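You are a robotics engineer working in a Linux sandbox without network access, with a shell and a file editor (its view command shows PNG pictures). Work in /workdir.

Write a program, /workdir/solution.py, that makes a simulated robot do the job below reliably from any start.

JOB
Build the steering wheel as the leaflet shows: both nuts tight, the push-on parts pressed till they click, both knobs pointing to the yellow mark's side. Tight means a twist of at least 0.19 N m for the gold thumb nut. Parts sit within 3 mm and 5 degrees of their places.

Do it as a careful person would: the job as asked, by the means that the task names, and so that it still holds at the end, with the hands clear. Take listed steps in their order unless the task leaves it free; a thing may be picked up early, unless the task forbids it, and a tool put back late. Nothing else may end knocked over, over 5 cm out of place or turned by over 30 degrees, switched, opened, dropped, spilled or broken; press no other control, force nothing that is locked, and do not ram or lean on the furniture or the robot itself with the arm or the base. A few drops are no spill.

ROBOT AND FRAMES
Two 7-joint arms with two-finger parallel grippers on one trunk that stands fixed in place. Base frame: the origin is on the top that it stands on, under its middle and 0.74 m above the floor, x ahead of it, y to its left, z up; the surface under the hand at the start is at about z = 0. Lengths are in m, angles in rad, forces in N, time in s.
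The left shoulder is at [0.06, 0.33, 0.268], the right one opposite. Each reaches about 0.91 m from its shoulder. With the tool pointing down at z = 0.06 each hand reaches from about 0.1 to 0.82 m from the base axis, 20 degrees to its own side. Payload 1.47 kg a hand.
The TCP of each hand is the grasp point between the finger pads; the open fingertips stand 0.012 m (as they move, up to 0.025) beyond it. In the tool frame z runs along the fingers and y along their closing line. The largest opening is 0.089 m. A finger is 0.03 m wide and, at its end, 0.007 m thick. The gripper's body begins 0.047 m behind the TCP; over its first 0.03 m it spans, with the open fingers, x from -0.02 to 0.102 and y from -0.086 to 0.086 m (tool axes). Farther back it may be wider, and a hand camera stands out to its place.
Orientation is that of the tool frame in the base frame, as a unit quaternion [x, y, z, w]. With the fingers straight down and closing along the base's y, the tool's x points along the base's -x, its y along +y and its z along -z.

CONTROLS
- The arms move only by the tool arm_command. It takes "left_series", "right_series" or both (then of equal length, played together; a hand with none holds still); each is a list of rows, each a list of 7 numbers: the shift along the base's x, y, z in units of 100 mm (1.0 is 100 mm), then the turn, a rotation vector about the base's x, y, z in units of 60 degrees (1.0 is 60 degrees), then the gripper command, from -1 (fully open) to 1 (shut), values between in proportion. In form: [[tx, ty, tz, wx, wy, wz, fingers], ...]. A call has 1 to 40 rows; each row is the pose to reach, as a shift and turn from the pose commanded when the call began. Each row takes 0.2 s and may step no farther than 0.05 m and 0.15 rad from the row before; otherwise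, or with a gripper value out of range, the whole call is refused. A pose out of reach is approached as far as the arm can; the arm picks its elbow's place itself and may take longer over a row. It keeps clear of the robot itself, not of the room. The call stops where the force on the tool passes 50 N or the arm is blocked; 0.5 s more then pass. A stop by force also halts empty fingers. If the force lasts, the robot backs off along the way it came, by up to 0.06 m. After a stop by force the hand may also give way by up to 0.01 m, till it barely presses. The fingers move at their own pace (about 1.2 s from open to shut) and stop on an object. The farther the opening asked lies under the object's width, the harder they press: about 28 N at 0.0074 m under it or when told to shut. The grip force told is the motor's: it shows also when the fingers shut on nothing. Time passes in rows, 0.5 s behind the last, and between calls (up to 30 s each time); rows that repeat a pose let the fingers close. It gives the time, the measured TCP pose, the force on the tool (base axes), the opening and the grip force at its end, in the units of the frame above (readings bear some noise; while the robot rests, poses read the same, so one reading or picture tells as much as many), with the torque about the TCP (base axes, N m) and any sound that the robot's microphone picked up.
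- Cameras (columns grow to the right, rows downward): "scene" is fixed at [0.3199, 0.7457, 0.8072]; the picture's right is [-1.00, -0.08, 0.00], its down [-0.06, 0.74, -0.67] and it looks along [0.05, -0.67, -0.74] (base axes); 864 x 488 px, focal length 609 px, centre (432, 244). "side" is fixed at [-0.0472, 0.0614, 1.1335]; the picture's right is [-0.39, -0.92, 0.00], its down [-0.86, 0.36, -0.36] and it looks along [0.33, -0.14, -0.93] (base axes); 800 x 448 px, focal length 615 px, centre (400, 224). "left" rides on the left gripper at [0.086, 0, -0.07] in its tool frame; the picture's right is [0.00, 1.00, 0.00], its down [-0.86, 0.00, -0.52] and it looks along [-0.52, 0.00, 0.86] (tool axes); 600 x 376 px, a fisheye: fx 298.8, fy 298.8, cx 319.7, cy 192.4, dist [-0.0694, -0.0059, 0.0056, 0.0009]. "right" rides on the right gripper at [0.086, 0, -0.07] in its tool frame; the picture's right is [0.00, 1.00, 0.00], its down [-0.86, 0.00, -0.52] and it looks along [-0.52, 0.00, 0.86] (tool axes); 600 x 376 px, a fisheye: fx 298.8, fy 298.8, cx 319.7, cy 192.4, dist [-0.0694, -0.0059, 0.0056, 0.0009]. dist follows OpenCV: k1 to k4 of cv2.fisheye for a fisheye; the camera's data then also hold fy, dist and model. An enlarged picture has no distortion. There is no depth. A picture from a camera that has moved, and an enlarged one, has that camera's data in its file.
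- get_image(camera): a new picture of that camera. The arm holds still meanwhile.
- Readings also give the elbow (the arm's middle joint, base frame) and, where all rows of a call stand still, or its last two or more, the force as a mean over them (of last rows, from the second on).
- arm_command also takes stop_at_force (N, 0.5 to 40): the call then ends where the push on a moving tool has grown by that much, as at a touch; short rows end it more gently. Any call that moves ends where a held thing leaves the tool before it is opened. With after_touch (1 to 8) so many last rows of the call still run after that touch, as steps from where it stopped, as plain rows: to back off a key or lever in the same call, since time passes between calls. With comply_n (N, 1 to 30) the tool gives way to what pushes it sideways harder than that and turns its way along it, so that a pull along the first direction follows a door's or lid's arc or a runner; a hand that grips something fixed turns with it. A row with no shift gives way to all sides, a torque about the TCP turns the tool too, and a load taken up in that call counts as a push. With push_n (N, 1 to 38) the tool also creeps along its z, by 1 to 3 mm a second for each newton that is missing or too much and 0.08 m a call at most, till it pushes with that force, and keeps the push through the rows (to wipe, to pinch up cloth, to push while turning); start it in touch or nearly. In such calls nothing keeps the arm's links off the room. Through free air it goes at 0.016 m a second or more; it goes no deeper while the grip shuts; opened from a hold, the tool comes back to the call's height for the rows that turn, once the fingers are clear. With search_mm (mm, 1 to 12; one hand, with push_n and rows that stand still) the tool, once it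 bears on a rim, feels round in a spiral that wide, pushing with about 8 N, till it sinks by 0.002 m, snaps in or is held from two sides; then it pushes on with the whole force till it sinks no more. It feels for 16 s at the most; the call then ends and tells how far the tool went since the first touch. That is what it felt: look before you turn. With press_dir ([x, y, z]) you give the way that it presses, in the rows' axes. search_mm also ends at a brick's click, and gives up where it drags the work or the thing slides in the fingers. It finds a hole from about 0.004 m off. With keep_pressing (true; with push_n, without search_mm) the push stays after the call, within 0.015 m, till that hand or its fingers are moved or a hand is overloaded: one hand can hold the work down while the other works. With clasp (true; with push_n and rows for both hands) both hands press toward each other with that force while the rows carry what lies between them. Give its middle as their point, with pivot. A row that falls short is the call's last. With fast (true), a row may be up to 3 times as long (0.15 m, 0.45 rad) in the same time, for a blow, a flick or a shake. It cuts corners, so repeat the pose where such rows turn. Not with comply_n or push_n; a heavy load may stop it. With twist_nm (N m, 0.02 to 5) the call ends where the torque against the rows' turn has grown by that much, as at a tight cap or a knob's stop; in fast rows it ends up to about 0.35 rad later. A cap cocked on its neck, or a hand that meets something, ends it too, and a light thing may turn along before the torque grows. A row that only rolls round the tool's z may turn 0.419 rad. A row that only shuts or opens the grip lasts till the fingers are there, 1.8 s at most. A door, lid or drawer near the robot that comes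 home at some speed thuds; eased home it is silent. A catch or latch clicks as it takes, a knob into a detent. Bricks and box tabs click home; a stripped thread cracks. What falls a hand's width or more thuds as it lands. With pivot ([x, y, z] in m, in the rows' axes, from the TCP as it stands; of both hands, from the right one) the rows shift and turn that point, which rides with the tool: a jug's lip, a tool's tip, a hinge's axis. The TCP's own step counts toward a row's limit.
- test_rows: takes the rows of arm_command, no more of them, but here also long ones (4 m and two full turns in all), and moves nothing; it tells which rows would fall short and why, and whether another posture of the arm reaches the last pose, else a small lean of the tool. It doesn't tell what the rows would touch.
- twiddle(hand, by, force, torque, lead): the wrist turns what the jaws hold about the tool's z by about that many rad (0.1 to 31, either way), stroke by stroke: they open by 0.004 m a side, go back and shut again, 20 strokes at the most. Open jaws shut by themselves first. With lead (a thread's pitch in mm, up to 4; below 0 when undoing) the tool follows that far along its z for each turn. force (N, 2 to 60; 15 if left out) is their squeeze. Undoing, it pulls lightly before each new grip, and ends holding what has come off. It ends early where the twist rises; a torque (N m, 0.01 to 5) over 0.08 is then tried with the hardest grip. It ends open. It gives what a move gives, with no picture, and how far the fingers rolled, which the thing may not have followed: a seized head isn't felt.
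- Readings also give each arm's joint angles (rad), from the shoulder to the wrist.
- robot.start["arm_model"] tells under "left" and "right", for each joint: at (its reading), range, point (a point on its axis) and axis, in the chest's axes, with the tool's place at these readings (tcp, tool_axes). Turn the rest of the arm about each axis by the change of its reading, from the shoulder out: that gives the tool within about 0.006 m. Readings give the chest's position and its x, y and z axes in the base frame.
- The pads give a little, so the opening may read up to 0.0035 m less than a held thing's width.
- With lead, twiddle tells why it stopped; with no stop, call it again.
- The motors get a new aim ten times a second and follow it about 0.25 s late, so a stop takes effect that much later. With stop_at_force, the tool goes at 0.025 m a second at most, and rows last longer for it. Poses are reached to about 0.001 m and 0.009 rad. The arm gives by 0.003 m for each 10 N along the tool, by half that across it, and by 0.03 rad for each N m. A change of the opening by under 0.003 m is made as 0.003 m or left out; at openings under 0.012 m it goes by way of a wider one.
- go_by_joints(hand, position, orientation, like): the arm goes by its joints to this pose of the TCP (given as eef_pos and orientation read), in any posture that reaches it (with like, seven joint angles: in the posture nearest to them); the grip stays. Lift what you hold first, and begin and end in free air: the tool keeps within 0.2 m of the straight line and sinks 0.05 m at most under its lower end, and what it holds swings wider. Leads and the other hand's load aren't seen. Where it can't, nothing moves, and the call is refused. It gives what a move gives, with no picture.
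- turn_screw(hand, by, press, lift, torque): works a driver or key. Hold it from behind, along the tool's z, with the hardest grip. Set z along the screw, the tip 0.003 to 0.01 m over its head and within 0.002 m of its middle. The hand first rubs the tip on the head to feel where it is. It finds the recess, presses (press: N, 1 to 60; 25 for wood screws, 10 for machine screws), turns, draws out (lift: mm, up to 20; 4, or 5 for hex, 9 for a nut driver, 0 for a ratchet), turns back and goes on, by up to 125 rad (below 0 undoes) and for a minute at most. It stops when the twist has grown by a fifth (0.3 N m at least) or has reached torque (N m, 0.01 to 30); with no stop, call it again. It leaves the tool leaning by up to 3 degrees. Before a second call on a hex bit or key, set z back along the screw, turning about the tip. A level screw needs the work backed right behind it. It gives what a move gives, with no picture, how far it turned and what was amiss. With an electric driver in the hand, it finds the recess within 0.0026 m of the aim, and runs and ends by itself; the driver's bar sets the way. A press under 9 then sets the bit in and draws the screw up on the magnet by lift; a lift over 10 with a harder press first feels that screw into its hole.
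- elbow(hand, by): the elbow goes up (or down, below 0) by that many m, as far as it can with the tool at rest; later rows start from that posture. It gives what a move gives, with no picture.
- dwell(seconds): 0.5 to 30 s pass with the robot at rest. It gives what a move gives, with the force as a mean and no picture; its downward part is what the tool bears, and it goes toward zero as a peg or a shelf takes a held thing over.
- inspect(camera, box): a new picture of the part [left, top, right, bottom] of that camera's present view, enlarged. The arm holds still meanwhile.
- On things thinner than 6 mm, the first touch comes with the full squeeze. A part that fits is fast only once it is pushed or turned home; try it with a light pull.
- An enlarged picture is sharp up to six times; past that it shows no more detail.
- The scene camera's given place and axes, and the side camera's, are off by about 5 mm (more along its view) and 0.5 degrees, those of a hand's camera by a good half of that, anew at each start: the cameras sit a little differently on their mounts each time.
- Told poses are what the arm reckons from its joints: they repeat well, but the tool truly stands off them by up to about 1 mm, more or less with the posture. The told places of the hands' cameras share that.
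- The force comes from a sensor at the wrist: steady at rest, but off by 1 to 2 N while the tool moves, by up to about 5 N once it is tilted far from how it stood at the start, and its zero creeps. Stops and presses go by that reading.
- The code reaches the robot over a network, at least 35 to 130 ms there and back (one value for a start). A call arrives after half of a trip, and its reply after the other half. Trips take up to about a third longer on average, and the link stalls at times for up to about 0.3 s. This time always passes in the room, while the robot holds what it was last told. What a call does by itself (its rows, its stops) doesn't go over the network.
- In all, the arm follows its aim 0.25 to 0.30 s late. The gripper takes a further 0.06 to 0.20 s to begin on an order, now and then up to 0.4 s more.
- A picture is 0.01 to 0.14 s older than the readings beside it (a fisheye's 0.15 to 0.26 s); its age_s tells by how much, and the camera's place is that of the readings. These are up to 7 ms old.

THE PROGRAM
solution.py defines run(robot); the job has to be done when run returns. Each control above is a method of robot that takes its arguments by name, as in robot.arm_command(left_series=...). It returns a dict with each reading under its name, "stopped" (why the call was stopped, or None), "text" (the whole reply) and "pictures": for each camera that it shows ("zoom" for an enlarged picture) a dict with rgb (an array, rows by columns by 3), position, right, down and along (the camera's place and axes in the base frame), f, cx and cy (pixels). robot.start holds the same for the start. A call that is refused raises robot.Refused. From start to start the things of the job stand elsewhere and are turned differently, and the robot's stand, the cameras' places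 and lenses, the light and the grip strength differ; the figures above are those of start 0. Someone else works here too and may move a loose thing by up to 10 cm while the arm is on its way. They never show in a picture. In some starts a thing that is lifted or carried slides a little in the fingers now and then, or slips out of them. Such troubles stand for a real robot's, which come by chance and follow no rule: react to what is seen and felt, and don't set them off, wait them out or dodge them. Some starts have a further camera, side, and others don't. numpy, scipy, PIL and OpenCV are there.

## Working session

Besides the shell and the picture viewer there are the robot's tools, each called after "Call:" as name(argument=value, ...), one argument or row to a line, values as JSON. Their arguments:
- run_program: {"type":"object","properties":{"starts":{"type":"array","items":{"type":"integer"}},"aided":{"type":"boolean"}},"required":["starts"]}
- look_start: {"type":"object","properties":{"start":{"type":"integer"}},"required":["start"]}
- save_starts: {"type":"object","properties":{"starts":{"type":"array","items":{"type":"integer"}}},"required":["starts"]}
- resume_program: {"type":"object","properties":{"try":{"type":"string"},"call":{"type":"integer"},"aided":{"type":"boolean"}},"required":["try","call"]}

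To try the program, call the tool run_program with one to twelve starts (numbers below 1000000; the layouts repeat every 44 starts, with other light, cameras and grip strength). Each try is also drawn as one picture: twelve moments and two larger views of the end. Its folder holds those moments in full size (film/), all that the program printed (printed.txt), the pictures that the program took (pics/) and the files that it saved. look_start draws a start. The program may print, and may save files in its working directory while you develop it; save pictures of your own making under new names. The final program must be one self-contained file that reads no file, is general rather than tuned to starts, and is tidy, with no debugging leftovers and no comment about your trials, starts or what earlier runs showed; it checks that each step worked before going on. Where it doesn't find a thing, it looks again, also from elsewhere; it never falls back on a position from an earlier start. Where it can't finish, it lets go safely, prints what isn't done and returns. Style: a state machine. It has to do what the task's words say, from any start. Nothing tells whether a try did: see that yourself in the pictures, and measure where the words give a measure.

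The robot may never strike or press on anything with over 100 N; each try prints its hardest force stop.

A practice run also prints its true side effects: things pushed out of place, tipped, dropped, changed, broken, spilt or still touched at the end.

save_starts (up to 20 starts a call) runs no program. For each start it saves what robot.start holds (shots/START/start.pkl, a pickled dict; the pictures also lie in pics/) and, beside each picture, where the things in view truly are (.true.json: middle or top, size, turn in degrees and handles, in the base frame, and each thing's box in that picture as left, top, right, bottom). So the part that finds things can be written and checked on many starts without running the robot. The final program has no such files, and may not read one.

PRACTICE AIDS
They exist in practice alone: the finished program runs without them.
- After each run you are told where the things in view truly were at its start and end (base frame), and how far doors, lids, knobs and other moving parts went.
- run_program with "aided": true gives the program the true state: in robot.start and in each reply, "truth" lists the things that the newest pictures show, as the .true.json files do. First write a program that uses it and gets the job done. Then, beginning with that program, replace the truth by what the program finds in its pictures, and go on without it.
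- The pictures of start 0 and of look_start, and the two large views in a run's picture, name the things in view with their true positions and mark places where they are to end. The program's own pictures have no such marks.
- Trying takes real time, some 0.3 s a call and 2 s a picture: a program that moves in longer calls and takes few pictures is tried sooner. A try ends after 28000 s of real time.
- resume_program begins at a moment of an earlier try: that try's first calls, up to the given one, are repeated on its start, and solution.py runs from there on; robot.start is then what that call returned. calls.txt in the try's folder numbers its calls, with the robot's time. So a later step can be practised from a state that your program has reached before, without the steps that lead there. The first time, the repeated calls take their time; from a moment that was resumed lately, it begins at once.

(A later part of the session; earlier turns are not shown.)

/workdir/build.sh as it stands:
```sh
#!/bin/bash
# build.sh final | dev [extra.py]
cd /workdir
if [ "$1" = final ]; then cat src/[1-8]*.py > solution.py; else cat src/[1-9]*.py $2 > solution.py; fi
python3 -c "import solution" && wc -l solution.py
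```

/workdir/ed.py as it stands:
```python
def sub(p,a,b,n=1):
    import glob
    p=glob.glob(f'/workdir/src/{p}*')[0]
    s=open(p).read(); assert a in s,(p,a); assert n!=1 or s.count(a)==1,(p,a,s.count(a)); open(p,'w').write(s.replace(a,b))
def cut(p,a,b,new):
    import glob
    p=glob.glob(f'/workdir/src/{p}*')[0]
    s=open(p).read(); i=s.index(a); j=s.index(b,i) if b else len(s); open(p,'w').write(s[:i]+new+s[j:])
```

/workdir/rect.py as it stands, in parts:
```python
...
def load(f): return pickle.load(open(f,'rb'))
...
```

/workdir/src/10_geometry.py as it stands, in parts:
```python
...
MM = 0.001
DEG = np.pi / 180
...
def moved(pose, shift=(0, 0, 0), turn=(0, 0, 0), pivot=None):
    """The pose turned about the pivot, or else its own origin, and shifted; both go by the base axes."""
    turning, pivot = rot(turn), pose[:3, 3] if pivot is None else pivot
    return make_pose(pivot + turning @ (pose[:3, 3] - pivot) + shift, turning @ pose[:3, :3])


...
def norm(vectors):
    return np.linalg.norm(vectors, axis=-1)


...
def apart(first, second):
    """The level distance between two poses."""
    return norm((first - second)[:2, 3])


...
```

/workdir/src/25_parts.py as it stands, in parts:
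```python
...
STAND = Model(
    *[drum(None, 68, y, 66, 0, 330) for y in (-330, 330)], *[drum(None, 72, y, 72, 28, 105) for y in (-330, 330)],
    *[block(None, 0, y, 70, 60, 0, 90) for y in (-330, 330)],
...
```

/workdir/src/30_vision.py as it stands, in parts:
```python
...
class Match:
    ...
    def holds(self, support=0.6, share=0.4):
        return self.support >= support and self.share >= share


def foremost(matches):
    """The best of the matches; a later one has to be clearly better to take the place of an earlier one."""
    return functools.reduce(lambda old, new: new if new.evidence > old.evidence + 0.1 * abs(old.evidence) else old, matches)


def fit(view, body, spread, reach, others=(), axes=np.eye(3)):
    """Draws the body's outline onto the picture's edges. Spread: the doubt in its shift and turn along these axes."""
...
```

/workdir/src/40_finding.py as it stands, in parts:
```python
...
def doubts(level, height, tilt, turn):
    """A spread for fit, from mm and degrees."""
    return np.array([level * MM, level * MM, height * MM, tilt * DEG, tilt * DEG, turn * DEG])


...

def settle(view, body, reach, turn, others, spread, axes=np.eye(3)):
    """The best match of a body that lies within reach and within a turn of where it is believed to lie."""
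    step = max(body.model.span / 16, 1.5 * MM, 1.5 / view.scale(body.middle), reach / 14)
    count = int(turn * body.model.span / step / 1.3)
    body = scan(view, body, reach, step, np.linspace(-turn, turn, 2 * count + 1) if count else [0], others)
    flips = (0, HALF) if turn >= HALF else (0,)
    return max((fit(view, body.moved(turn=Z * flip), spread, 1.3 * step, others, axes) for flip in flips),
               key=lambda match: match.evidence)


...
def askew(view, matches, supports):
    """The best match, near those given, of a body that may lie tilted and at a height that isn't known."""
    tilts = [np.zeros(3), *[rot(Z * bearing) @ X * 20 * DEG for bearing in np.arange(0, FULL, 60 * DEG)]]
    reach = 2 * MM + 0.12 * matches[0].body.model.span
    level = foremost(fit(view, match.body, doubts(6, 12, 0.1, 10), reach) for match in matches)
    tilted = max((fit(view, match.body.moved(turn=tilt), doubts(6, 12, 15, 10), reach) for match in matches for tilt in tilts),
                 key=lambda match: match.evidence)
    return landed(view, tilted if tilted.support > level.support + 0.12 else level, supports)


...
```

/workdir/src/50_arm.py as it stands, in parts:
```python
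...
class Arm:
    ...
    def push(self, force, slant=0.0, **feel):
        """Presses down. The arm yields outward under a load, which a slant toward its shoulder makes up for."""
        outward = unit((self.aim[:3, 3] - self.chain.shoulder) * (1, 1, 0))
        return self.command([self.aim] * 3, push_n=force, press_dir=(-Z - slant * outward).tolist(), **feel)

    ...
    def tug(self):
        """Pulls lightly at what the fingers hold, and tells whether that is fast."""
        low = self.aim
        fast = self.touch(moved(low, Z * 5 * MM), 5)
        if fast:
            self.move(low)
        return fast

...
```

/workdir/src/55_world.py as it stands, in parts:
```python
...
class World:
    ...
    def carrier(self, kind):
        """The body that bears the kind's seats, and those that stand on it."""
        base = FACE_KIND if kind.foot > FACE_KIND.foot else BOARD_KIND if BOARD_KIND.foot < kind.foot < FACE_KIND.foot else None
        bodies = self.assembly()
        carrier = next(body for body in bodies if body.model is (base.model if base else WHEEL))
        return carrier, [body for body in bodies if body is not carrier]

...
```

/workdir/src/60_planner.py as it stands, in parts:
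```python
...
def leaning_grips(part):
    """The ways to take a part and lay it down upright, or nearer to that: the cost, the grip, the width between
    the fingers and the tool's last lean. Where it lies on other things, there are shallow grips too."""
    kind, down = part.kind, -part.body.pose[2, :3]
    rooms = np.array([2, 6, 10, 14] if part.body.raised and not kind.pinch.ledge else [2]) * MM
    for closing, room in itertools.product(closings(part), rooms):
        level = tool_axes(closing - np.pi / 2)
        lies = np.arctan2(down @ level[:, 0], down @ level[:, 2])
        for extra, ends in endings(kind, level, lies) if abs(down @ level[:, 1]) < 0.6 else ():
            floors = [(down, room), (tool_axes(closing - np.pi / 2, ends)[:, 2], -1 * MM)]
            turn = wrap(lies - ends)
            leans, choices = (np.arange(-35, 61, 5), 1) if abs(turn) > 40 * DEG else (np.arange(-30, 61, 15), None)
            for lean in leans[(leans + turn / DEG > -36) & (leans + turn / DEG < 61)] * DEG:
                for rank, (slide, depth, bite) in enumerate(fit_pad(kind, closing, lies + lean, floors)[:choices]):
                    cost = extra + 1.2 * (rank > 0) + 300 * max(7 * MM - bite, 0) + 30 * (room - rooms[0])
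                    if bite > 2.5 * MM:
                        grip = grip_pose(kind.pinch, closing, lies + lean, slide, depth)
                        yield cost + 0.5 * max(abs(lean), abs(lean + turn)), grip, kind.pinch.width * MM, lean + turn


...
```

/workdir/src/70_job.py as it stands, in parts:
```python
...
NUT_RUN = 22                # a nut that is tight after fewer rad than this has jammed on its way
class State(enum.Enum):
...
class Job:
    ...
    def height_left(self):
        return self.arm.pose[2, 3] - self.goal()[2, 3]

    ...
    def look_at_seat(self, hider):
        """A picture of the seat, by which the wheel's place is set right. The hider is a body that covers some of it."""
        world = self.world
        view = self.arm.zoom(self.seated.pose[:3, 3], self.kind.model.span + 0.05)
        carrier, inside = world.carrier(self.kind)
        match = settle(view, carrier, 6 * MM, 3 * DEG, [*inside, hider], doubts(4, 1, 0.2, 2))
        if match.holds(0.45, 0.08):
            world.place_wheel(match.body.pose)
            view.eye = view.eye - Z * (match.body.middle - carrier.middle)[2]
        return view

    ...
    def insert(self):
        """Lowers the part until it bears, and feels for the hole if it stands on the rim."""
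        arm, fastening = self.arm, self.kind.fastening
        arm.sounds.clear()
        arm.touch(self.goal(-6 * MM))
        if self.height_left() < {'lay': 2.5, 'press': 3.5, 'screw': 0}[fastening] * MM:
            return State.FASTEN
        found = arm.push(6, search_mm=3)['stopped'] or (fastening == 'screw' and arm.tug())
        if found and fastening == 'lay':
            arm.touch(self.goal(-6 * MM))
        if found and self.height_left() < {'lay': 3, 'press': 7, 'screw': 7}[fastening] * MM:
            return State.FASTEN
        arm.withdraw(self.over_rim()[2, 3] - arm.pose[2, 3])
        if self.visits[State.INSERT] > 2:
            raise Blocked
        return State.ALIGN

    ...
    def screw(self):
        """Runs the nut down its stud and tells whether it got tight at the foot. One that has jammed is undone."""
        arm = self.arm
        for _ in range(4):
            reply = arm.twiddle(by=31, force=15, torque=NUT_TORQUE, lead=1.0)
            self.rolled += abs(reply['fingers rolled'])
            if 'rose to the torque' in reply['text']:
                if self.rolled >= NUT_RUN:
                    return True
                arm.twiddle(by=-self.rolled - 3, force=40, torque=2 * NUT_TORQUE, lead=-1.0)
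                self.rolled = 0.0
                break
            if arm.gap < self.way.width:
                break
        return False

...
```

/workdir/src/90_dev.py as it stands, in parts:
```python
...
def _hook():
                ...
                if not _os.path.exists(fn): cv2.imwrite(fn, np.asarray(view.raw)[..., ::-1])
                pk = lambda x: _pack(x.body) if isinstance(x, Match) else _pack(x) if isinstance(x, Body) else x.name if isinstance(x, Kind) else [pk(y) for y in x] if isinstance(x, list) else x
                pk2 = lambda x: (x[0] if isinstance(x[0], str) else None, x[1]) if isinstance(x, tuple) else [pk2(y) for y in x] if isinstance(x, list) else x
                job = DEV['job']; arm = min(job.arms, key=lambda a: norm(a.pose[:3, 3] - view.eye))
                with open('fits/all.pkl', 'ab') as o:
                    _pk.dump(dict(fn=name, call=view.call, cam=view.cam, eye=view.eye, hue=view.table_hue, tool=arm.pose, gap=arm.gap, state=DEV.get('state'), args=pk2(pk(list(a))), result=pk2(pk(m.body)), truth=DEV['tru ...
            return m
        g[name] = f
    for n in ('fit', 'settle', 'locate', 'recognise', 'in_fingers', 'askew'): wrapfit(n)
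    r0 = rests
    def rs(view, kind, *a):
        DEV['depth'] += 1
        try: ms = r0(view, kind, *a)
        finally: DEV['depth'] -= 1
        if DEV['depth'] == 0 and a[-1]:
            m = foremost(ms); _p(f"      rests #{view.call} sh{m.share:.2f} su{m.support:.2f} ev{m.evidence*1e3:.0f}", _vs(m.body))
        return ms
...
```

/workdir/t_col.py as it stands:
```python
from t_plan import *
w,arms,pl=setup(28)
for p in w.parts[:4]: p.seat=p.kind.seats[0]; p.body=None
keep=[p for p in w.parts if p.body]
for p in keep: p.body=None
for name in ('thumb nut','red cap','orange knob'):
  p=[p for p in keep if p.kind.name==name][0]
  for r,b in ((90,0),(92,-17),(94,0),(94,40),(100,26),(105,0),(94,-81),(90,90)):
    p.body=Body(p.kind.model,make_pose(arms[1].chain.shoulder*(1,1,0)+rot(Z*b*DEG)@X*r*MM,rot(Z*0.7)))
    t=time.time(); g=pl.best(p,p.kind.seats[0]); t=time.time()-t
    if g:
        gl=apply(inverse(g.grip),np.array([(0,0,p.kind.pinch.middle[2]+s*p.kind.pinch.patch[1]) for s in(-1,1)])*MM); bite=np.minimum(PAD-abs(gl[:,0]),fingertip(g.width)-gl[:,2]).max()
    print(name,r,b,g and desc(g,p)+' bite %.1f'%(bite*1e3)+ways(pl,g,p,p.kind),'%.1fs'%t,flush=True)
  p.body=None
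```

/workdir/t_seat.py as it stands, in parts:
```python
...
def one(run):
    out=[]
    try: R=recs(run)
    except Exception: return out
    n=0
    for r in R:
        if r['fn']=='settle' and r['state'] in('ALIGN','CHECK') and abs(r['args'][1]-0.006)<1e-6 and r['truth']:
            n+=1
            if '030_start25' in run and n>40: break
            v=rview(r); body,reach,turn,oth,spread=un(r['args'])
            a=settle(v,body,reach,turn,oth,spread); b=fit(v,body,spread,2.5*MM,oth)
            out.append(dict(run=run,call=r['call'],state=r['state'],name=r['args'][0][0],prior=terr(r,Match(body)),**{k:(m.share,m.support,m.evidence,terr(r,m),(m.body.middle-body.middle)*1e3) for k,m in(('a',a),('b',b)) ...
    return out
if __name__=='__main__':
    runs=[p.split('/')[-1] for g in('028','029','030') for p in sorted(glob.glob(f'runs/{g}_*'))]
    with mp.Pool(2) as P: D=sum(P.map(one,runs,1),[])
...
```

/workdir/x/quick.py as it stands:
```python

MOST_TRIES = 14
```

```bash
cd /workdir && sed -i 's/drum(None, 72, y, 72, 28, 105)/drum(None, 72, y, 72, 34, 105)/' src/25_parts.py && (python3 t_col.py | grep -v knob > /tmp/col.txt &) ; python3 - <<'E'
import pickle,numpy as np
np.set_printoptions(suppress=True,precision=1,linewidth=200)
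D=[d for d in pickle.load(open('/tmp/seat.pkl','rb')) if d['a'][3] is not None]
n=lambda v:np.linalg.norm(v[:2])
for name in('wheel','circuit board','face plate'):
    L=[d for d in D if d['name']==name]
    print(name,len(L),'support a',np.percentile([d['a'][1] for d in L],[0,1,5,25,50])*100,'shift',np.percentile([n(d['a'][4]) for d in L],[50,90,99,100]),'err',np.percentile([n(d['a'][3]) for d in L],[50,90,99,100]))
for d in D:
    a,b=d['a'],d['b']
    if n(a[3]-b[3])>1.0 or a[1]<0.55 or n(a[4])>4.5:
        print(d['run'][3:],d['call'],d['state'][:2],d['name'][:5],'prior',d['prior'],'| a sh%.2f su%.2f'%a[:2],a[3],'| b su%.2f'%b[1],b[3])
E
```

```text
wheel 206 support a [25.  53.  65.6 76.8 83.2] shift [ 0.4  2.9  7.4 11.4] err [ 1.7  3.   4.9 12.1]
circuit board 131 support a [48.8 49.7 51.3 65.4 76.1] shift [0.8 2.2 4.3 6.5] err [1.2 2.4 3.3 3.8]
face plate 435 support a [16.7 45.4 62.8 81.3 90.6] shift [ 0.4  2.7  8.8 13.5] err [ 1.4  2.4  8.4 13.1]
_start12 58 AL wheel prior [-0.6  2.   0. ] | a sh0.33 su0.56 [-1.7 -5.7 -0.2] | b su0.84 [-1.8 -0.7  0.3]
_start12 61 AL wheel prior [-1.6 -5.6  0. ] | a sh0.39 su0.67 [-1.8 -0.8  0.1] | b su0.42 [-1.6 -6.7 -0.2]
_start12 229 AL face  prior [ -0.7  -0.4 -22.5] | a sh0.30 su0.17 [ -5.6   6.8 -22.1] | b su0.17 [ -1.8   0.7 -23.1]
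_start14 168 AL circu prior [ 0.5 -0.8  0. ] | a sh0.26 su0.80 [ 0.4 -0.9 -3.9] | b su0.74 [-1.2 -0.8 -3.9]
_start14 207 AL wheel prior [-1.3  0.1  0. ] | a sh0.41 su0.82 [-1.8  2.7  0.5] | b su0.33 [-2.9 -0.2  1.1]
_start14 353 AL face  prior [ 1.4  0.2 -0.5] | a sh0.54 su0.56 [-1.4 -1.9 -2.2] | b su0.77 [-0.5 -0.7 -3.9]
_start14 648 AL wheel prior [-0.5 -0.8  0. ] | a sh0.27 su0.25 [-11.4  -4.    0.2] | b su0.61 [-0.   1.8  1.6]
_start15 48 AL wheel prior [-2.3  2.4 -0. ] | a sh0.38 su0.53 [-0.6 -4.9  0.6] | b su0.77 [-0.7  0.3  0.8]
_start15 51 AL wheel prior [-0.6 -4.9 -0. ] | a sh0.41 su0.56 [-1.4 -1.   1.3] | b su0.40 [-0.9 -5.8  0.7]
_start17 89 AL circu prior [-0.1 -0.3  0. ] | a sh0.55 su0.50 [-1.2 -0.9  0.4] | b su0.49 [-1.2 -0.9  0.4]
_start17 253 AL face  prior [ 1.5  0.4 -0.5] | a sh0.48 su0.58 [-0.4 -2.2  0.1] | b su0.85 [-0.3 -0.6  0.4]
_start17 423 CH face  prior [-1.   0.  -0.5] | a sh0.38 su0.53 [-6.1 -1.   2.9] | b su0.91 [-0.6  0.  -2.1]
_start17 441 AL face  prior [-6.1 -1.  -0.5] | a sh0.42 su0.68 [-0.8 -1.3 -2.3] | b su0.40 [-5.8 -1.7 -0.3]
_start17 537 AL wheel prior [ 0.1 -1.6 -0. ] | a sh0.19 su0.81 [-2.8 -1.6  0.4] | b su0.31 [-0.4 -2.6 -0.4]
_start18 72 AL wheel prior [-4.5 -0.   0. ] | a sh0.49 su0.75 [-0.1  1.6  0.4] | b su0.76 [-0.1  1.6  0.5]
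_start18 157 AL circu prior [3.1 1.2 0. ] | a sh0.54 su0.50 [ 3.   1.1 -0.1] | b su0.49 [ 3.   1.1 -0.1]
_start18 173 CH circu prior [ 3.9  2.2 -0. ] | a sh0.60 su0.55 [ 3.1  1.2 -0. ] | b su0.55 [ 3.1  1.2 -0. ]
_start18 228 AL wheel prior [-2.  -0.7  0. ] | a sh0.37 su0.90 [ 0.8 -1.3  0.6] | b su0.44 [-2.7 -0.4  2.7]
_start19 131 AL circu prior [ 0.7 -1.1 -0. ] | a sh0.54 su0.49 [1.5 0.3 0.4] | b su0.49 [1.5 0.2 0.4]
_start19 217 CH circu prior [ 2.3 -0.5 -0. ] | a sh0.57 su0.68 [0.6 0.1 0.1] | b su0.82 [1.8 0.2 0.4]
_start19 283 AL face  prior [ 0.6  0.9 -0.5] | a sh0.47 su0.62 [ 0.5 -0.8 -0.6] | b su0.84 [ 0.6  0.8 -0.2]
_start19 348 AL face  prior [ 0.1 -1.8 -0.5] | a sh0.49 su0.60 [0.8 1.5 0.2] | b su0.78 [ 0.8 -0.1  0.5]
_start20 115 AL circu prior [0.8 1.3 0. ] | a sh0.53 su0.51 [0.8 0.4 0.9] | b su0.51 [0.8 0.4 0.9]
_start20 122 CH circu prior [ 0.8  0.4 -0. ] | a sh0.58 su0.55 [0.9 0.4 1.1] | b su0.54 [0.9 0.4 1.1]
_start20 131 CH circu prior [ 1.9 -1.6  0. ] | a sh0.59 su0.50 [ 0.4 -0.   0.9] | b su0.50 [ 0.4 -0.   1. ]
_start20 165 CH circu prior [ 1.8 -1.2  0. ] | a sh0.57 su0.51 [-1.6  0.6 -0.8] | b su0.46 [-0.5 -0.2  0.4]
_start20 461 AL face  prior [ 0.4 -1.2 -0.5] | a sh0.32 su0.66 [-2.  -0.6 -0.8] | b su0.94 [-0.6 -0.9 -0.1]
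_start22 49 AL wheel prior [ 2.2 -0.4  0. ] | a sh0.42 su0.49 [ 0.5 -0.   0.6] | b su0.50 [ 0.5 -0.   0.6]
_start22 115 AL circu prior [2.3 0.2 0. ] | a sh0.54 su0.52 [2.  0.7 0.7] | b su0.53 [2.  0.7 0.7]
_start22 230 AL face  prior [-1.6  0.7 -0.5] | a sh0.23 su0.99 [ 1.6 -0.1  0.4] | b su0.40 [-1.7 -0.2  0.7]
_start23 170 CH circu prior [0.9 0.1 0. ] | a sh0.51 su0.92 [-0.  -0.1 -0.1] | b su0.71 [ 1.3 -0.1 -0.1]
_start24 106 AL circu prior [1.3 0.9 0. ] | a sh0.54 su0.51 [ 1.8 -0.3 -0.1] | b su0.51 [ 1.8 -0.3 -0.1]
_start24 359 AL face  prior [-0.4 -0.8 -0.5] | a sh0.54 su0.89 [-2.1  1.3 -1.3] | b su0.59 [-2.2 -0.  -1.6]
_start24 414 CH face  prior [-1.8 -0.5 -0.5] | a sh0.38 su0.51 [-6.9 -1.2  2.6] | b su0.79 [-1.9 -0.3 -1.7]
_start24 499 AL face  prior [-6.9 -1.2 -0.5] | a sh0.24 su0.95 [-2.3  1.4 -1.6] | b su0.38 [-7.6  0.6 -2.5]
_start24 539 AL face  prior [-2.3  1.5 -0.5] | a sh0.39 su0.31 [ 3.2 -0.9  1.5] | b su0.86 [ 0.5 -0.5 -0.8]
_start24 548 CH face  prior [-2.3  1.5 -0.5] | a sh0.36 su0.49 [ 5.2 -0.9 -0.6] | b su0.84 [ 0.8 -0.8 -0.8]
_start24 558 CH face  prior [ 5.2 -0.9 -0.5] | a sh0.35 su0.52 [ 5.  -0.6  0. ] | b su0.52 [ 4.8 -0.8 -0.7]
_start24 574 AL wheel prior [ 4.  -0.7 -0. ] | a sh0.19 su0.81 [ 0.5 -0.8  0.6] | b su0.27 [ 3.5 -1.7 -0.2]
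_start18 484 AL face  prior [-0.1  0.6 -0.5] | a sh0.41 su0.45 [7.5 1.7 3.4] | b su0.81 [ 2.1  1.  -0.7]
_start18 493 CH face  prior [-0.1  0.6 -0.5] | a sh0.34 su0.54 [6.7 0.8 0.2] | b su0.87 [ 2.4  0.9 -0.7]
_start18 519 AL face  prior [ 6.8  0.8 -0.5] | a sh0.26 su0.81 [ 0.7  1.3 -1.2] | b su0.25 [ 5.7  1.4 -0.3]
_start18 522 AL face  prior [ 0.7  1.3 -0.5] | a sh0.33 su0.45 [10.3  1.4 -0.4] | b su0.75 [ 1.   1.3 -0.9]
_start18 525 AL face  prior [10.3  1.5 -0.5] | a sh0.19 su0.81 [ 0.9  1.  -0.9] | b su0.45 [11.3  0.9 -0.6]
_start18 528 AL face  prior [ 0.9  1.  -0.5] | a sh0.33 su0.42 [ 9.8  1.2 -0.6] | b su0.77 [ 0.9  1.1 -0.9]
_start22 115 AL circu prior [1.2 0.2 0. ] | a sh0.54 su0.51 [1.7 0.9 0.7] | b su0.51 [1.7 0.9 0.7]
_start22 211 AL face  prior [-1.6  1.2 -0.5] | a sh0.22 su0.98 [1.7 0.2 0.4] | b su0.39 [-1.9  0.4  0.4]
_start22 385 AL face  prior [-1.8  0.4 -0.5] | a sh0.47 su0.77 [0.9 0.  0.2] | b su0.38 [-2.3  1.  -0.1]
_start22 465 CH face  prior [-0.1 -0.3 -0.5] | a sh0.36 su0.51 [-5.6 -0.5  0.1] | b su0.91 [-1.  -0.7  0.1]
_start22 481 AL face  prior [-5.6 -0.5 -0.5] | a sh0.36 su0.51 [-6.8 -0.2  0.4] | b su0.51 [-6.8 -0.2  0.4]
_start22 484 AL face  prior [-6.8 -0.2 -0.5] | a sh0.32 su0.92 [-1.2 -0.4  0.1] | b su0.51 [-7.4 -0.1  0.5]
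_start25 51 AL wheel prior [-1.9 -2.9  0. ] | a sh0.41 su0.72 [-0.2  0.9  0.9] | b su0.38 [-0.7 -4.   1.5]
_start25 295 AL face  prior [ 1.6  0.3 -0.5] | a sh0.48 su0.45 [ -2.9 -10.8   2.3] | b su0.84 [ 0.6 -0.7 -0.5]
_start25 298 AL face  prior [ -2.9 -10.8  -0.5] | a sh0.41 su0.48 [ -3.5 -12.6   2.8] | b su0.41 [ -2.8 -10.7  -1. ]
_start25 307 CH face  prior [ -3.5 -13.6  -0.5] | a sh0.31 su0.92 [ 2.3 -1.5 -0. ] | b su0.08 [ -3.2 -14.2  -1.3]
_start26 106 AL circu prior [-0.6  0.1 -0. ] | a sh0.58 su0.53 [-1.8  0.2  0.8] | b su0.54 [-1.8  0.2  0.8]
_start26 438 CH face  prior [-0.4  0.3 -0.5] | a sh0.35 su0.51 [-4.6  0.3 -1.8] | b su0.81 [-0.6  0.3 -2.1]
_start26 454 AL face  prior [-4.6  0.3 -0.5] | a sh0.41 su0.91 [-1.6 -0.9 -1.9] | b su0.74 [-2.8 -0.7 -2.3]
_start27 210 AL circu prior [ 3.  -0.8 -0. ] | a sh0.32 su0.73 [-3.5 -1.6  0.3] | b su0.68 [ 0.2 -1.6  0.3]
_start27 302 AL face  prior [ 0.6  1.  -0.5] | a sh0.49 su0.61 [ 1.  -0.6 -0.3] | b su0.82 [1.  1.1 0.2]
_start29 238 AL wheel prior [-2.  -0.4  0. ] | a sh0.40 su0.85 [-1.7 -2.8  0.7] | b su0.53 [-4.7 -1.4  1.4]
_start29 349 AL face  prior [-0.7  0.1 -0.5] | a sh0.52 su0.74 [ 1.6  0.7 -0.1] | b su0.25 [-1.  -0.6 -1.8]
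```

```bash
cd /workdir && cat /tmp/col.txt; python3 - <<'E'
s=open('t_seat.py').read()
s=s.replace("b=fit(v,body,spread,2.5*MM,oth)","c=[fit(v,body.moved(sh*3*MM),spread,2.5*MM,oth) for sh in (0*X,X,-X,Y,-Y)]; b=foremost([c[0],a]); c=max(c+[a],key=lambda m:m.evidence)")
s=s.replace("('b',b))","('b',b),('c',c))")
open('t_seat.py','w').write(s)
E
time python3 t_seat.py; python3 - <<'E'
import pickle,numpy as np
np.set_printoptions(suppress=True,precision=1,linewidth=200)
D=[d for d in pickle.load(open('/tmp/seat.pkl','rb')) if d['a'][3] is not None]
n=lambda v:np.linalg.norm(v[:2])
for name in('wheel','circuit board','face plate'):
  for k in 'abc':
    L=[d for d in D if d['name']==name]
    print(name,k,len(L),'support',np.percentile([d[k][1] for d in L],[0,1,5,25,50])*100,'err',np.percentile([n(d[k][3]) for d in L],[50,90,99,100]),np.mean([n(d[k][3]) for d in L]).round(3))
for d in D:
    b,c=d['b'],d['c']
    if n(b[3]-c[3])>1.0 or c[1]<0.49 or n(c[3])>3.5:
        print(d['run'][1:],d['call'],d['state'][:2],d['name'][:5],'prior',d['prior'],'| b sh%.2f su%.2f'%b[:2],b[3],'| c su%.2f'%c[1],c[3])
E
```

```text
772
wheel a 206 support [25.  53.  65.6 76.8 83.2] err [ 1.7  3.   4.9 12.1] 1.885
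wheel b 206 support [49.6 55.9 66.9 77.7 83.2] err [1.7 3.  3.5 3.6] 1.8
wheel c 206 support [50.  55.9 67.  77.9 83.9] err [1.7 3.  3.5 3.7] 1.794
circuit board a 131 support [48.8 49.7 51.3 65.4 76.1] err [1.2 2.4 3.3 3.8] 1.342
circuit board b 131 support [48.8 49.7 51.3 65.8 76.4] err [1.3 2.4 3.3 3.8] 1.353
circuit board c 131 support [49.2 49.7 52.1 66.5 78.6] err [1.3 2.4 3.3 3.8] 1.364
face plate a 435 support [16.7 45.4 62.8 81.3 90.6] err [ 1.4  2.4  8.4 13.1] 1.543
face plate b 435 support [16.7 58.5 72.6 82.2 90.8] err [ 1.3  2.2  3.1 13.1] 1.374
face plate c 435 support [21.9 69.8 75.1 83.3 91.3] err [ 1.3  2.2  3.  13.1] 1.354
28_start12 229 AL face  prior [ -0.7  -0.4 -22.5] | b sh0.27 su0.17 [ -1.8   0.7 -23.1] | c su0.22 [ -4.8   1.4 -23. ]
28_start14 171 AL circu prior [ 0.4 -0.9  0. ] | b sh0.25 su0.73 [-0.9 -0.9 -4. ] | c su0.79 [ 0.5 -0.9 -4. ]
28_start15 154 AL circu prior [0.5 0.8 0. ] | b sh0.72 su0.65 [ 1.3 -0.   0.4] | c su0.88 [0.1 0.  0.4]
28_start15 211 AL face  prior [ 0.7  0.2 -0.5] | b sh0.41 su0.75 [ 1.4  1.9 -0.6] | c su0.79 [ 1.2  0.7 -0.1]
29_start17 256 AL face  prior [-0.3 -2.2 -0.5] | b sh0.50 su0.61 [-0.4 -1.7  0.4] | c su0.89 [-0.3 -0.3  0.6]
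29_start17 444 AL face  prior [-0.8 -1.3 -0.5] | b sh0.43 su0.67 [-0.3 -1.6 -2.6] | c su0.88 [ 1.  -1.7 -2.1]
29_start17 546 CH wheel prior [-3.8 -1.6  0. ] | b sh0.38 su0.86 [-3.2 -1.5  0.8] | c su0.86 [-3.2 -1.5  0.8]
29_start17 555 CH wheel prior [-3.2 -1.5 -0. ] | b sh0.38 su0.89 [-3.3 -1.4  0.8] | c su0.90 [-3.4 -1.4  0.8]
29_start19 200 AL circu prior [ 2.1  0.5 -0. ] | b sh0.26 su0.83 [1.  0.1 0.2] | c su0.88 [2.2 0.1 0.2]
29_start19 289 AL face  prior [ 0.5 -0.8 -0.5] | b sh0.46 su0.66 [ 0.5 -0.6 -0.2] | c su0.82 [0.6 0.9 0.1]
29_start19 295 AL face  prior [ 0.6  0.4 -0.5] | b sh0.40 su0.64 [ 0.5 -0.2 -0.6] | c su0.86 [ 0.6  1.3 -0.1]
29_start19 361 CH face  prior [ 0.9  0.3 -0.5] | b sh0.44 su0.73 [ 0.7  2.3 -0.9] | c su0.86 [0.9 0.7 0.4]
29_start19 377 AL face  prior [ 0.7  2.3 -0.5] | b sh0.53 su0.68 [-1.3 -0.4 -0.4] | c su0.73 [-1.3  0.6  0.1]
29_start19 475 AL face  prior [-1.2  1.1 -0.5] | b sh0.34 su0.68 [-1.5  1.2 -0.6] | c su0.92 [ 0.2  1.3 -0. ]
29_start19 493 CH face  prior [-1.5  1.5 -0.5] | b sh0.37 su0.73 [-1.6  1.5 -0.6] | c su0.89 [-0.1  1.4  0.1]
29_start19 549 AL face  prior [-0.4 -0.9 -0.5] | b sh0.33 su0.63 [-0.1  0.  -1.1] | c su0.93 [ 1.3 -0.5 -0.3]
29_start20 165 CH circu prior [ 1.8 -1.2  0. ] | b sh0.57 su0.51 [-1.6  0.6 -0.8] | c su0.53 [ 0.9 -0.2  1. ]
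29_start20 464 AL face  prior [-2.  -0.6 -0.5] | b sh0.40 su0.73 [-1.9 -0.7 -0.9] | c su0.94 [-0.5 -1.  -0.3]
29_start21 227 AL circu prior [-1.2 -0.7  0. ] | b sh0.26 su0.64 [-2.1 -0.5  0.2] | c su0.75 [-0.7 -0.4  0.2]
29_start22 167 CH circu prior [ 0.1 -0.5  0. ] | b sh0.67 su0.76 [ 0.3 -0.4  0.2] | c su0.92 [-0.7 -0.4  0.2]
29_start24 158 AL circu prior [ 1.  -0.6 -0. ] | b sh0.26 su0.76 [ 0.5 -0.3 -0.3] | c su0.82 [ 1.7 -0.2 -0.4]
29_start24 558 CH face  prior [ 5.2 -0.9 -0.5] | b sh0.36 su0.52 [ 4.8 -0.8 -0.7] | c su0.88 [ 0.2 -0.6 -0.9]
30_start18 353 AL face  prior [ 0.6  0.7 -0.5] | b sh0.53 su0.72 [ 0.5  0.6 -1.3] | c su0.76 [ 0.4  1.6 -0.6]
30_start18 503 CH face  prior [ 6.7  0.8 -0.5] | b sh0.36 su0.57 [6.8 0.8 0.2] | c su0.88 [ 2.5  0.9 -0.8]
30_start18 519 AL face  prior [ 6.8  0.8 -0.5] | b sh0.26 su0.81 [ 0.7  1.3 -1.2] | c su0.86 [2.7 1.5 0.2]
30_start18 522 AL face  prior [ 0.7  1.3 -0.5] | b sh0.32 su0.75 [ 1.   1.3 -0.9] | c su0.91 [2.7 1.5 0.2]
30_start18 528 AL face  prior [ 0.9  1.  -0.5] | b sh0.32 su0.77 [ 0.9  1.1 -0.9] | c su0.91 [2.5 1.3 0.2]
30_start21 182 AL circu prior [-1.3 -0.3  0. ] | b sh0.26 su0.64 [-2.4 -0.3  0. ] | c su0.71 [-0.9 -0.3  0. ]
30_start22 167 CH circu prior [-0.1  0.2  0. ] | b sh0.67 su0.77 [ 0.2 -0.2  0.1] | c su0.93 [-0.8 -0.2  0.1]
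30_start22 432 CH face  prior [-1.7  0.2 -0.5] | b sh0.45 su0.72 [-1.7 -1.1 -0.2] | c su0.90 [-1.7  0.1  0.4]
30_start22 481 AL face  prior [-5.6 -0.5 -0.5] | b sh0.36 su0.51 [-6.8 -0.2  0.4] | c su0.87 [-1.  -0.5  0.1]
30_start22 607 AL wheel prior [-1.  -0.5  0. ] | b sh0.14 su0.77 [-2.1  1.6  1.3] | c su0.78 [-2.2  0.5  1.6]
30_start25 233 AL circu prior [1.  2.3 0. ] | b sh0.26 su0.80 [0.3 0.2 0.4] | c su0.85 [1.8 0.1 0.4]
30_start25 298 AL face  prior [ -2.9 -10.8  -0.5] | b sh0.41 su0.48 [ -3.5 -12.6   2.8] | c su0.48 [ -3.5 -12.6   2.8]
30_start27 210 AL circu prior [ 3.  -0.8 -0. ] | b sh0.32 su0.73 [-3.5 -1.6  0.3] | c su0.73 [-3.5 -1.6  0.3]
30_start27 286 CH face  prior [ 2.   0.7 -0.5] | b sh0.48 su0.70 [ 0.7  0.9 -1.5] | c su0.84 [ 0.8 -1.5  0.8]
30_start29 241 AL wheel prior [-1.8 -2.8  0. ] | b sh0.36 su0.97 [-2.  -2.9  0.5] | c su0.97 [-2.  -2.9  0.5]
real	3m59.452s
user	5m11.893s
sys	0m1.428s
```

```bash
cd /workdir && cat /tmp/col.txt; python3 - <<'E'
s=open('t_seat.py').read()
s=s.replace("b=foremost([c[0],a]); c=max(c+[a],key=lambda m:m.evidence)","c=max(c+[a],key=lambda m:m.evidence); b=max([c]+[fit(v,c.body.moved(sh*1.5*MM),spread,1.3*MM,oth) for sh in (X,-X,Y,-Y)],key=lambda m:m.evidence)")
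s=s.replace("for g in('028','029','030')","for g in('029',)")
open('t_seat.py','w').write(s)
E
time python3 t_seat.py; python3 - <<'E'
import pickle,numpy as np
np.set_printoptions(suppress=True,precision=1,linewidth=200)
D=[d for d in pickle.load(open('/tmp/seat.pkl','rb')) if d['a'][3] is not None]
n=lambda v:np.linalg.norm(v[:2])
for name in('wheel','circuit board','face plate'):
  for k in 'acb':
    L=[d for d in D if d['name']==name]
    print(name,k,len(L),'support',np.percentile([d[k][1] for d in L],[0,1,5,25,50])*100,'err',np.percentile([n(d[k][3]) for d in L],[50,90,99,100]),np.mean([n(d[k][3]) for d in L]).round(3))
for d in D:
    b,c=d['b'],d['c']
    if n(b[3]-c[3])>0.8:
        print(d['run'][1:],d['call'],d['state'][:2],d['name'][:5],'prior',d['prior'],'| b sh%.2f su%.2f'%b[:2],b[3],'| c su%.2f'%c[1],c[3])
E
```

```text
292
wheel a 82 support [49.3 63.7 67.5 77.9 83.2] err [1.7 3.  3.6 3.6] 1.734
wheel c 82 support [50.  63.9 68.8 78.1 84.5] err [1.6 3.  3.6 3.7] 1.731
wheel b 82 support [50.  63.9 69.2 79.1 84.6] err [1.6 3.  3.6 3.7] 1.732
circuit board a 51 support [48.8 49.2 50.  58.4 68.1] err [1.2 2.2 3.3 3.3] 1.338
circuit board c 51 support [49.2 49.4 50.2 58.4 71.3] err [1.3 2.2 3.3 3.3] 1.371
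circuit board b 51 support [49.2 49.5 50.2 58.6 72.1] err [1.2 2.3 3.3 3.3] 1.361
face plate a 159 support [30.8 50.1 62.1 79.3 88.3] err [1.4 2.4 5.6 7. ] 1.505
face plate c 159 support [68.  69.7 75.5 83.  89.5] err [1.3 2.3 2.7 2.8] 1.335
face plate b 159 support [71.4 74.3 77.9 83.9 90.6] err [1.3 2.4 2.7 2.8] 1.321
29_start17 441 AL face  prior [-6.1 -1.  -0.5] | b sh0.41 su0.82 [ 0.3 -1.5 -1.8] | c su0.68 [-0.8 -1.3 -2.3]
29_start19 472 AL face  prior [ 0.6 -1.7 -0.5] | b sh0.37 su0.88 [ 0.4  1.3 -0. ] | c su0.71 [-1.2  1.1 -0.7]
29_start19 484 CH face  prior [-1.3  1.3 -0.5] | b sh0.35 su0.92 [0.2 1.3 0.1] | c su0.77 [-1.5  1.5 -0.8]
29_start20 473 CH face  prior [-1.9 -0.7 -0.5] | b sh0.42 su0.96 [-0.1 -1.1  0.1] | c su0.84 [-1.4 -0.6 -0.8]
real	1m44.868s
user	2m59.715s
sys	0m0.448s
```

```bash
cd /workdir && python3 - <<'E'
from ed import *
sub('30','''def foremost(matches):
''','''def strongest(matches):
    return max(matches, key=lambda match: match.evidence)


def foremost(matches):
''')
sub('40',"""    return max((fit(view, body.moved(turn=Z * flip), spread, 1.3 * step, others, axes) for flip in flips),
               key=lambda match: match.evidence)
""",'''    return strongest(fit(view, body.moved(turn=Z * flip), spread, 1.3 * step, others) for flip in flips)


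def pinpoint(view, body, others):
    """The same for a body that is nearly where it is believed to be. Edges that run side by side offer false matches,
    so the best one is tried against its neighbours."""
    spread = doubts(4, 1, 0.2, 2)
    best = strongest([fit(view, body, spread, 2.5 * MM, others), settle(view, body, 6 * MM, 3 * DEG, others, spread)])
    for step in (3 * MM, 1.5 * MM):
        best = strongest([best, *[fit(view, best.body.moved(side * step), spread, 0.85 * step, others) for side in (X, -X, Y, -Y)]])
    return best
''')
sub('40',"def settle(view, body, reach, turn, others, spread, axes=np.eye(3)):","def settle(view, body, reach, turn, others, spread):")
sub('40',"""    tilted = max((fit(view, match.body.moved(turn=tilt), doubts(6, 12, 15, 10), reach) for match in matches for tilt in tilts),
                 key=lambda match: match.evidence)
""","""    tilted = strongest(fit(view, match.body.moved(turn=tilt), doubts(6, 12, 15, 10), reach) for match in matches for tilt in tilts)
""")
sub('70',"""        match = settle(view, carrier, 6 * MM, 3 * DEG, [*inside, hider], doubts(4, 1, 0.2, 2))
        if match.holds(0.45, 0.08):
""","""        match = pinpoint(view, carrier, [*inside, hider])
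        if match.holds(0.45 if apart(match.body.pose, carrier.pose) < 6 * MM else 0.6, 0.08):
""")
cut('70',"        if self.height_left() < {'lay': 2.5,","        if found and fastening == 'lay':","""        if self.height_left() < {'lay': 2.5, 'press': 3.5, 'screw': -np.inf}[fastening] * MM:
            return State.FASTEN
        found = arm.push(6, search_mm=3)['stopped']
        if fastening == 'screw' and not (found and self.height_left() > 1.5 * MM):
            found = arm.tug()
""")
sub('70','''"""Lowers the part until it bears, and feels for the hole if it stands on the rim."""''','''"""Lowers the part until it bears, and feels for the hole if it stands on the rim.
        A nut that gave no sign, or sank as low as beside its stud, counts only if its thread has caught."""''')
sub('70',"""            if arm.gap < self.way.width:
""","""            if arm.gap < self.way.width or self.rolled > 2 * NUT_RUN:
""")
sub('90',"for n in ('fit', 'settle',","for n in ('fit', 'pinpoint', 'settle',")
E
grep -n "axes)" src/40_finding.py | head; ./build.sh dev x/quick.py; python3 t_col.py > /tmp/col.txt 2>&1 & python3 t_plan.py 28 29 3 23 4 9 0 19 2>&1 | cut -c1-200 | tail -40; wait; grep -v knob /tmp/col.txt
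```

```text
113:def in_fingers(view, held, axes):
115:    slid = foremost(fit(view, held.moved(axes @ (across, 0, along) * MM), FIRMLY_HELD, 2 * MM, axes=axes)
117:    tilted = foremost(fit(view, slid.body.moved(turn=axes[:, 1] * tilt * DEG), LOOSELY_HELD, 3 * MM, axes=axes)
2172 solution.py
28 21s 
   shift0 thumb nut [ 0.15 -0.36  0.01] r c2.9 w23 op8 d0.10 lean -30>-30 10.4s
29 22s 
   mount purple knob [0.59 0.18 0.01] l c1.5 w20 op8 d0.55 lean -0>-0 0.2s nolow 
   shift0 red cap [ 0.15 -0.29  0.01] r c3.9 w19 op8 d0.11 lean -30>-30 12.3s
3 20s 
   shift0 green cap [ 0.07 -0.42  0.01] r c2.4 w19 op8 d0.09 lean -30>-30 7.5s
23 16s
4 17s 
   shift0 thumb nut [ 0.14 -0.25  0.01] r c1.0 w23 op8 d0.11 lean -30>-30 6.4s
9 7s
0 15s
19 13s 
   mount blue cap [ 0.64 -0.38  0.01] r c1.7 w19 op8 d0.58 lean -0>-0 0.2s nolow
thumb nut 90 0 r c3.9 w23 op8 d0.10 lean -30>-30 bite 4.0 10.3s
thumb nut 92 -17 r c3.2 w23 op8 d0.10 lean -30>-30 bite 4.0 10.3s
thumb nut 94 0 r c3.2 w23 op8 d0.11 lean -30>-30 bite 4.0 10.5s
thumb nut 94 40 r c2.8 w23 op8 d0.10 lean -30>-30 bite 5.7 11.1s
thumb nut 100 26 r c1.6 w23 op8 d0.10 lean -30>-30 bite 8.0 6.4s
thumb nut 105 0 r c1.1 w23 op8 d0.11 lean -30>-30 bite 8.1 5.6s
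thumb nut 94 -81 r c1.6 w23 op8 d0.10 lean -30>-30 bite 8.1 5.1s
thumb nut 90 90 r c2.7 w23 op8 d0.10 lean -30>-30 bite 5.7 7.5s
red cap 90 0 r c5.1 w19 op8 d0.10 lean -30>-30 bite 2.6 9.8s
red cap 92 -17 r c3.9 w19 op8 d0.10 lean -30>-30 bite 2.6 10.6s
red cap 94 0 r c3.8 w19 op8 d0.10 lean -30>-30 bite 2.6 10.7s
red cap 94 40 r c3.5 w19 op8 d0.10 lean -30>-30 bite 4.3 11.0s
red cap 100 26 r c2.6 w19 op8 d0.10 lean -30>-30 bite 5.5 10.5s
red cap 105 0 r c1.7 w19 op8 d0.11 lean -30>-30 bite 5.6 6.5s
red cap 94 -81 r c2.7 w19 op8 d0.09 lean -30>-30 bite 5.5 8.3s
red cap 90 90 r c3.2 w19 op8 d0.10 lean -30>-30 bite 4.3 10.2s
```

```bash
cd /workdir && python3 - <<'E'
from ed import *
sub('60',"cost = extra + 1.2 * (rank > 0) + 300 * max(7 * MM - bite, 0) + 30 * (room - rooms[0])","cost = extra + 1.2 * (rank > 0) + np.interp(bite / MM, (2.5, 4.5, 7), (2.6, 0.75, 0)) + 30 * (room - rooms[0])")
E
echo "
MOST_TRIES = 9" > x/quick.py; ./build.sh dev x/quick.py
```

```text
2172 solution.py
```

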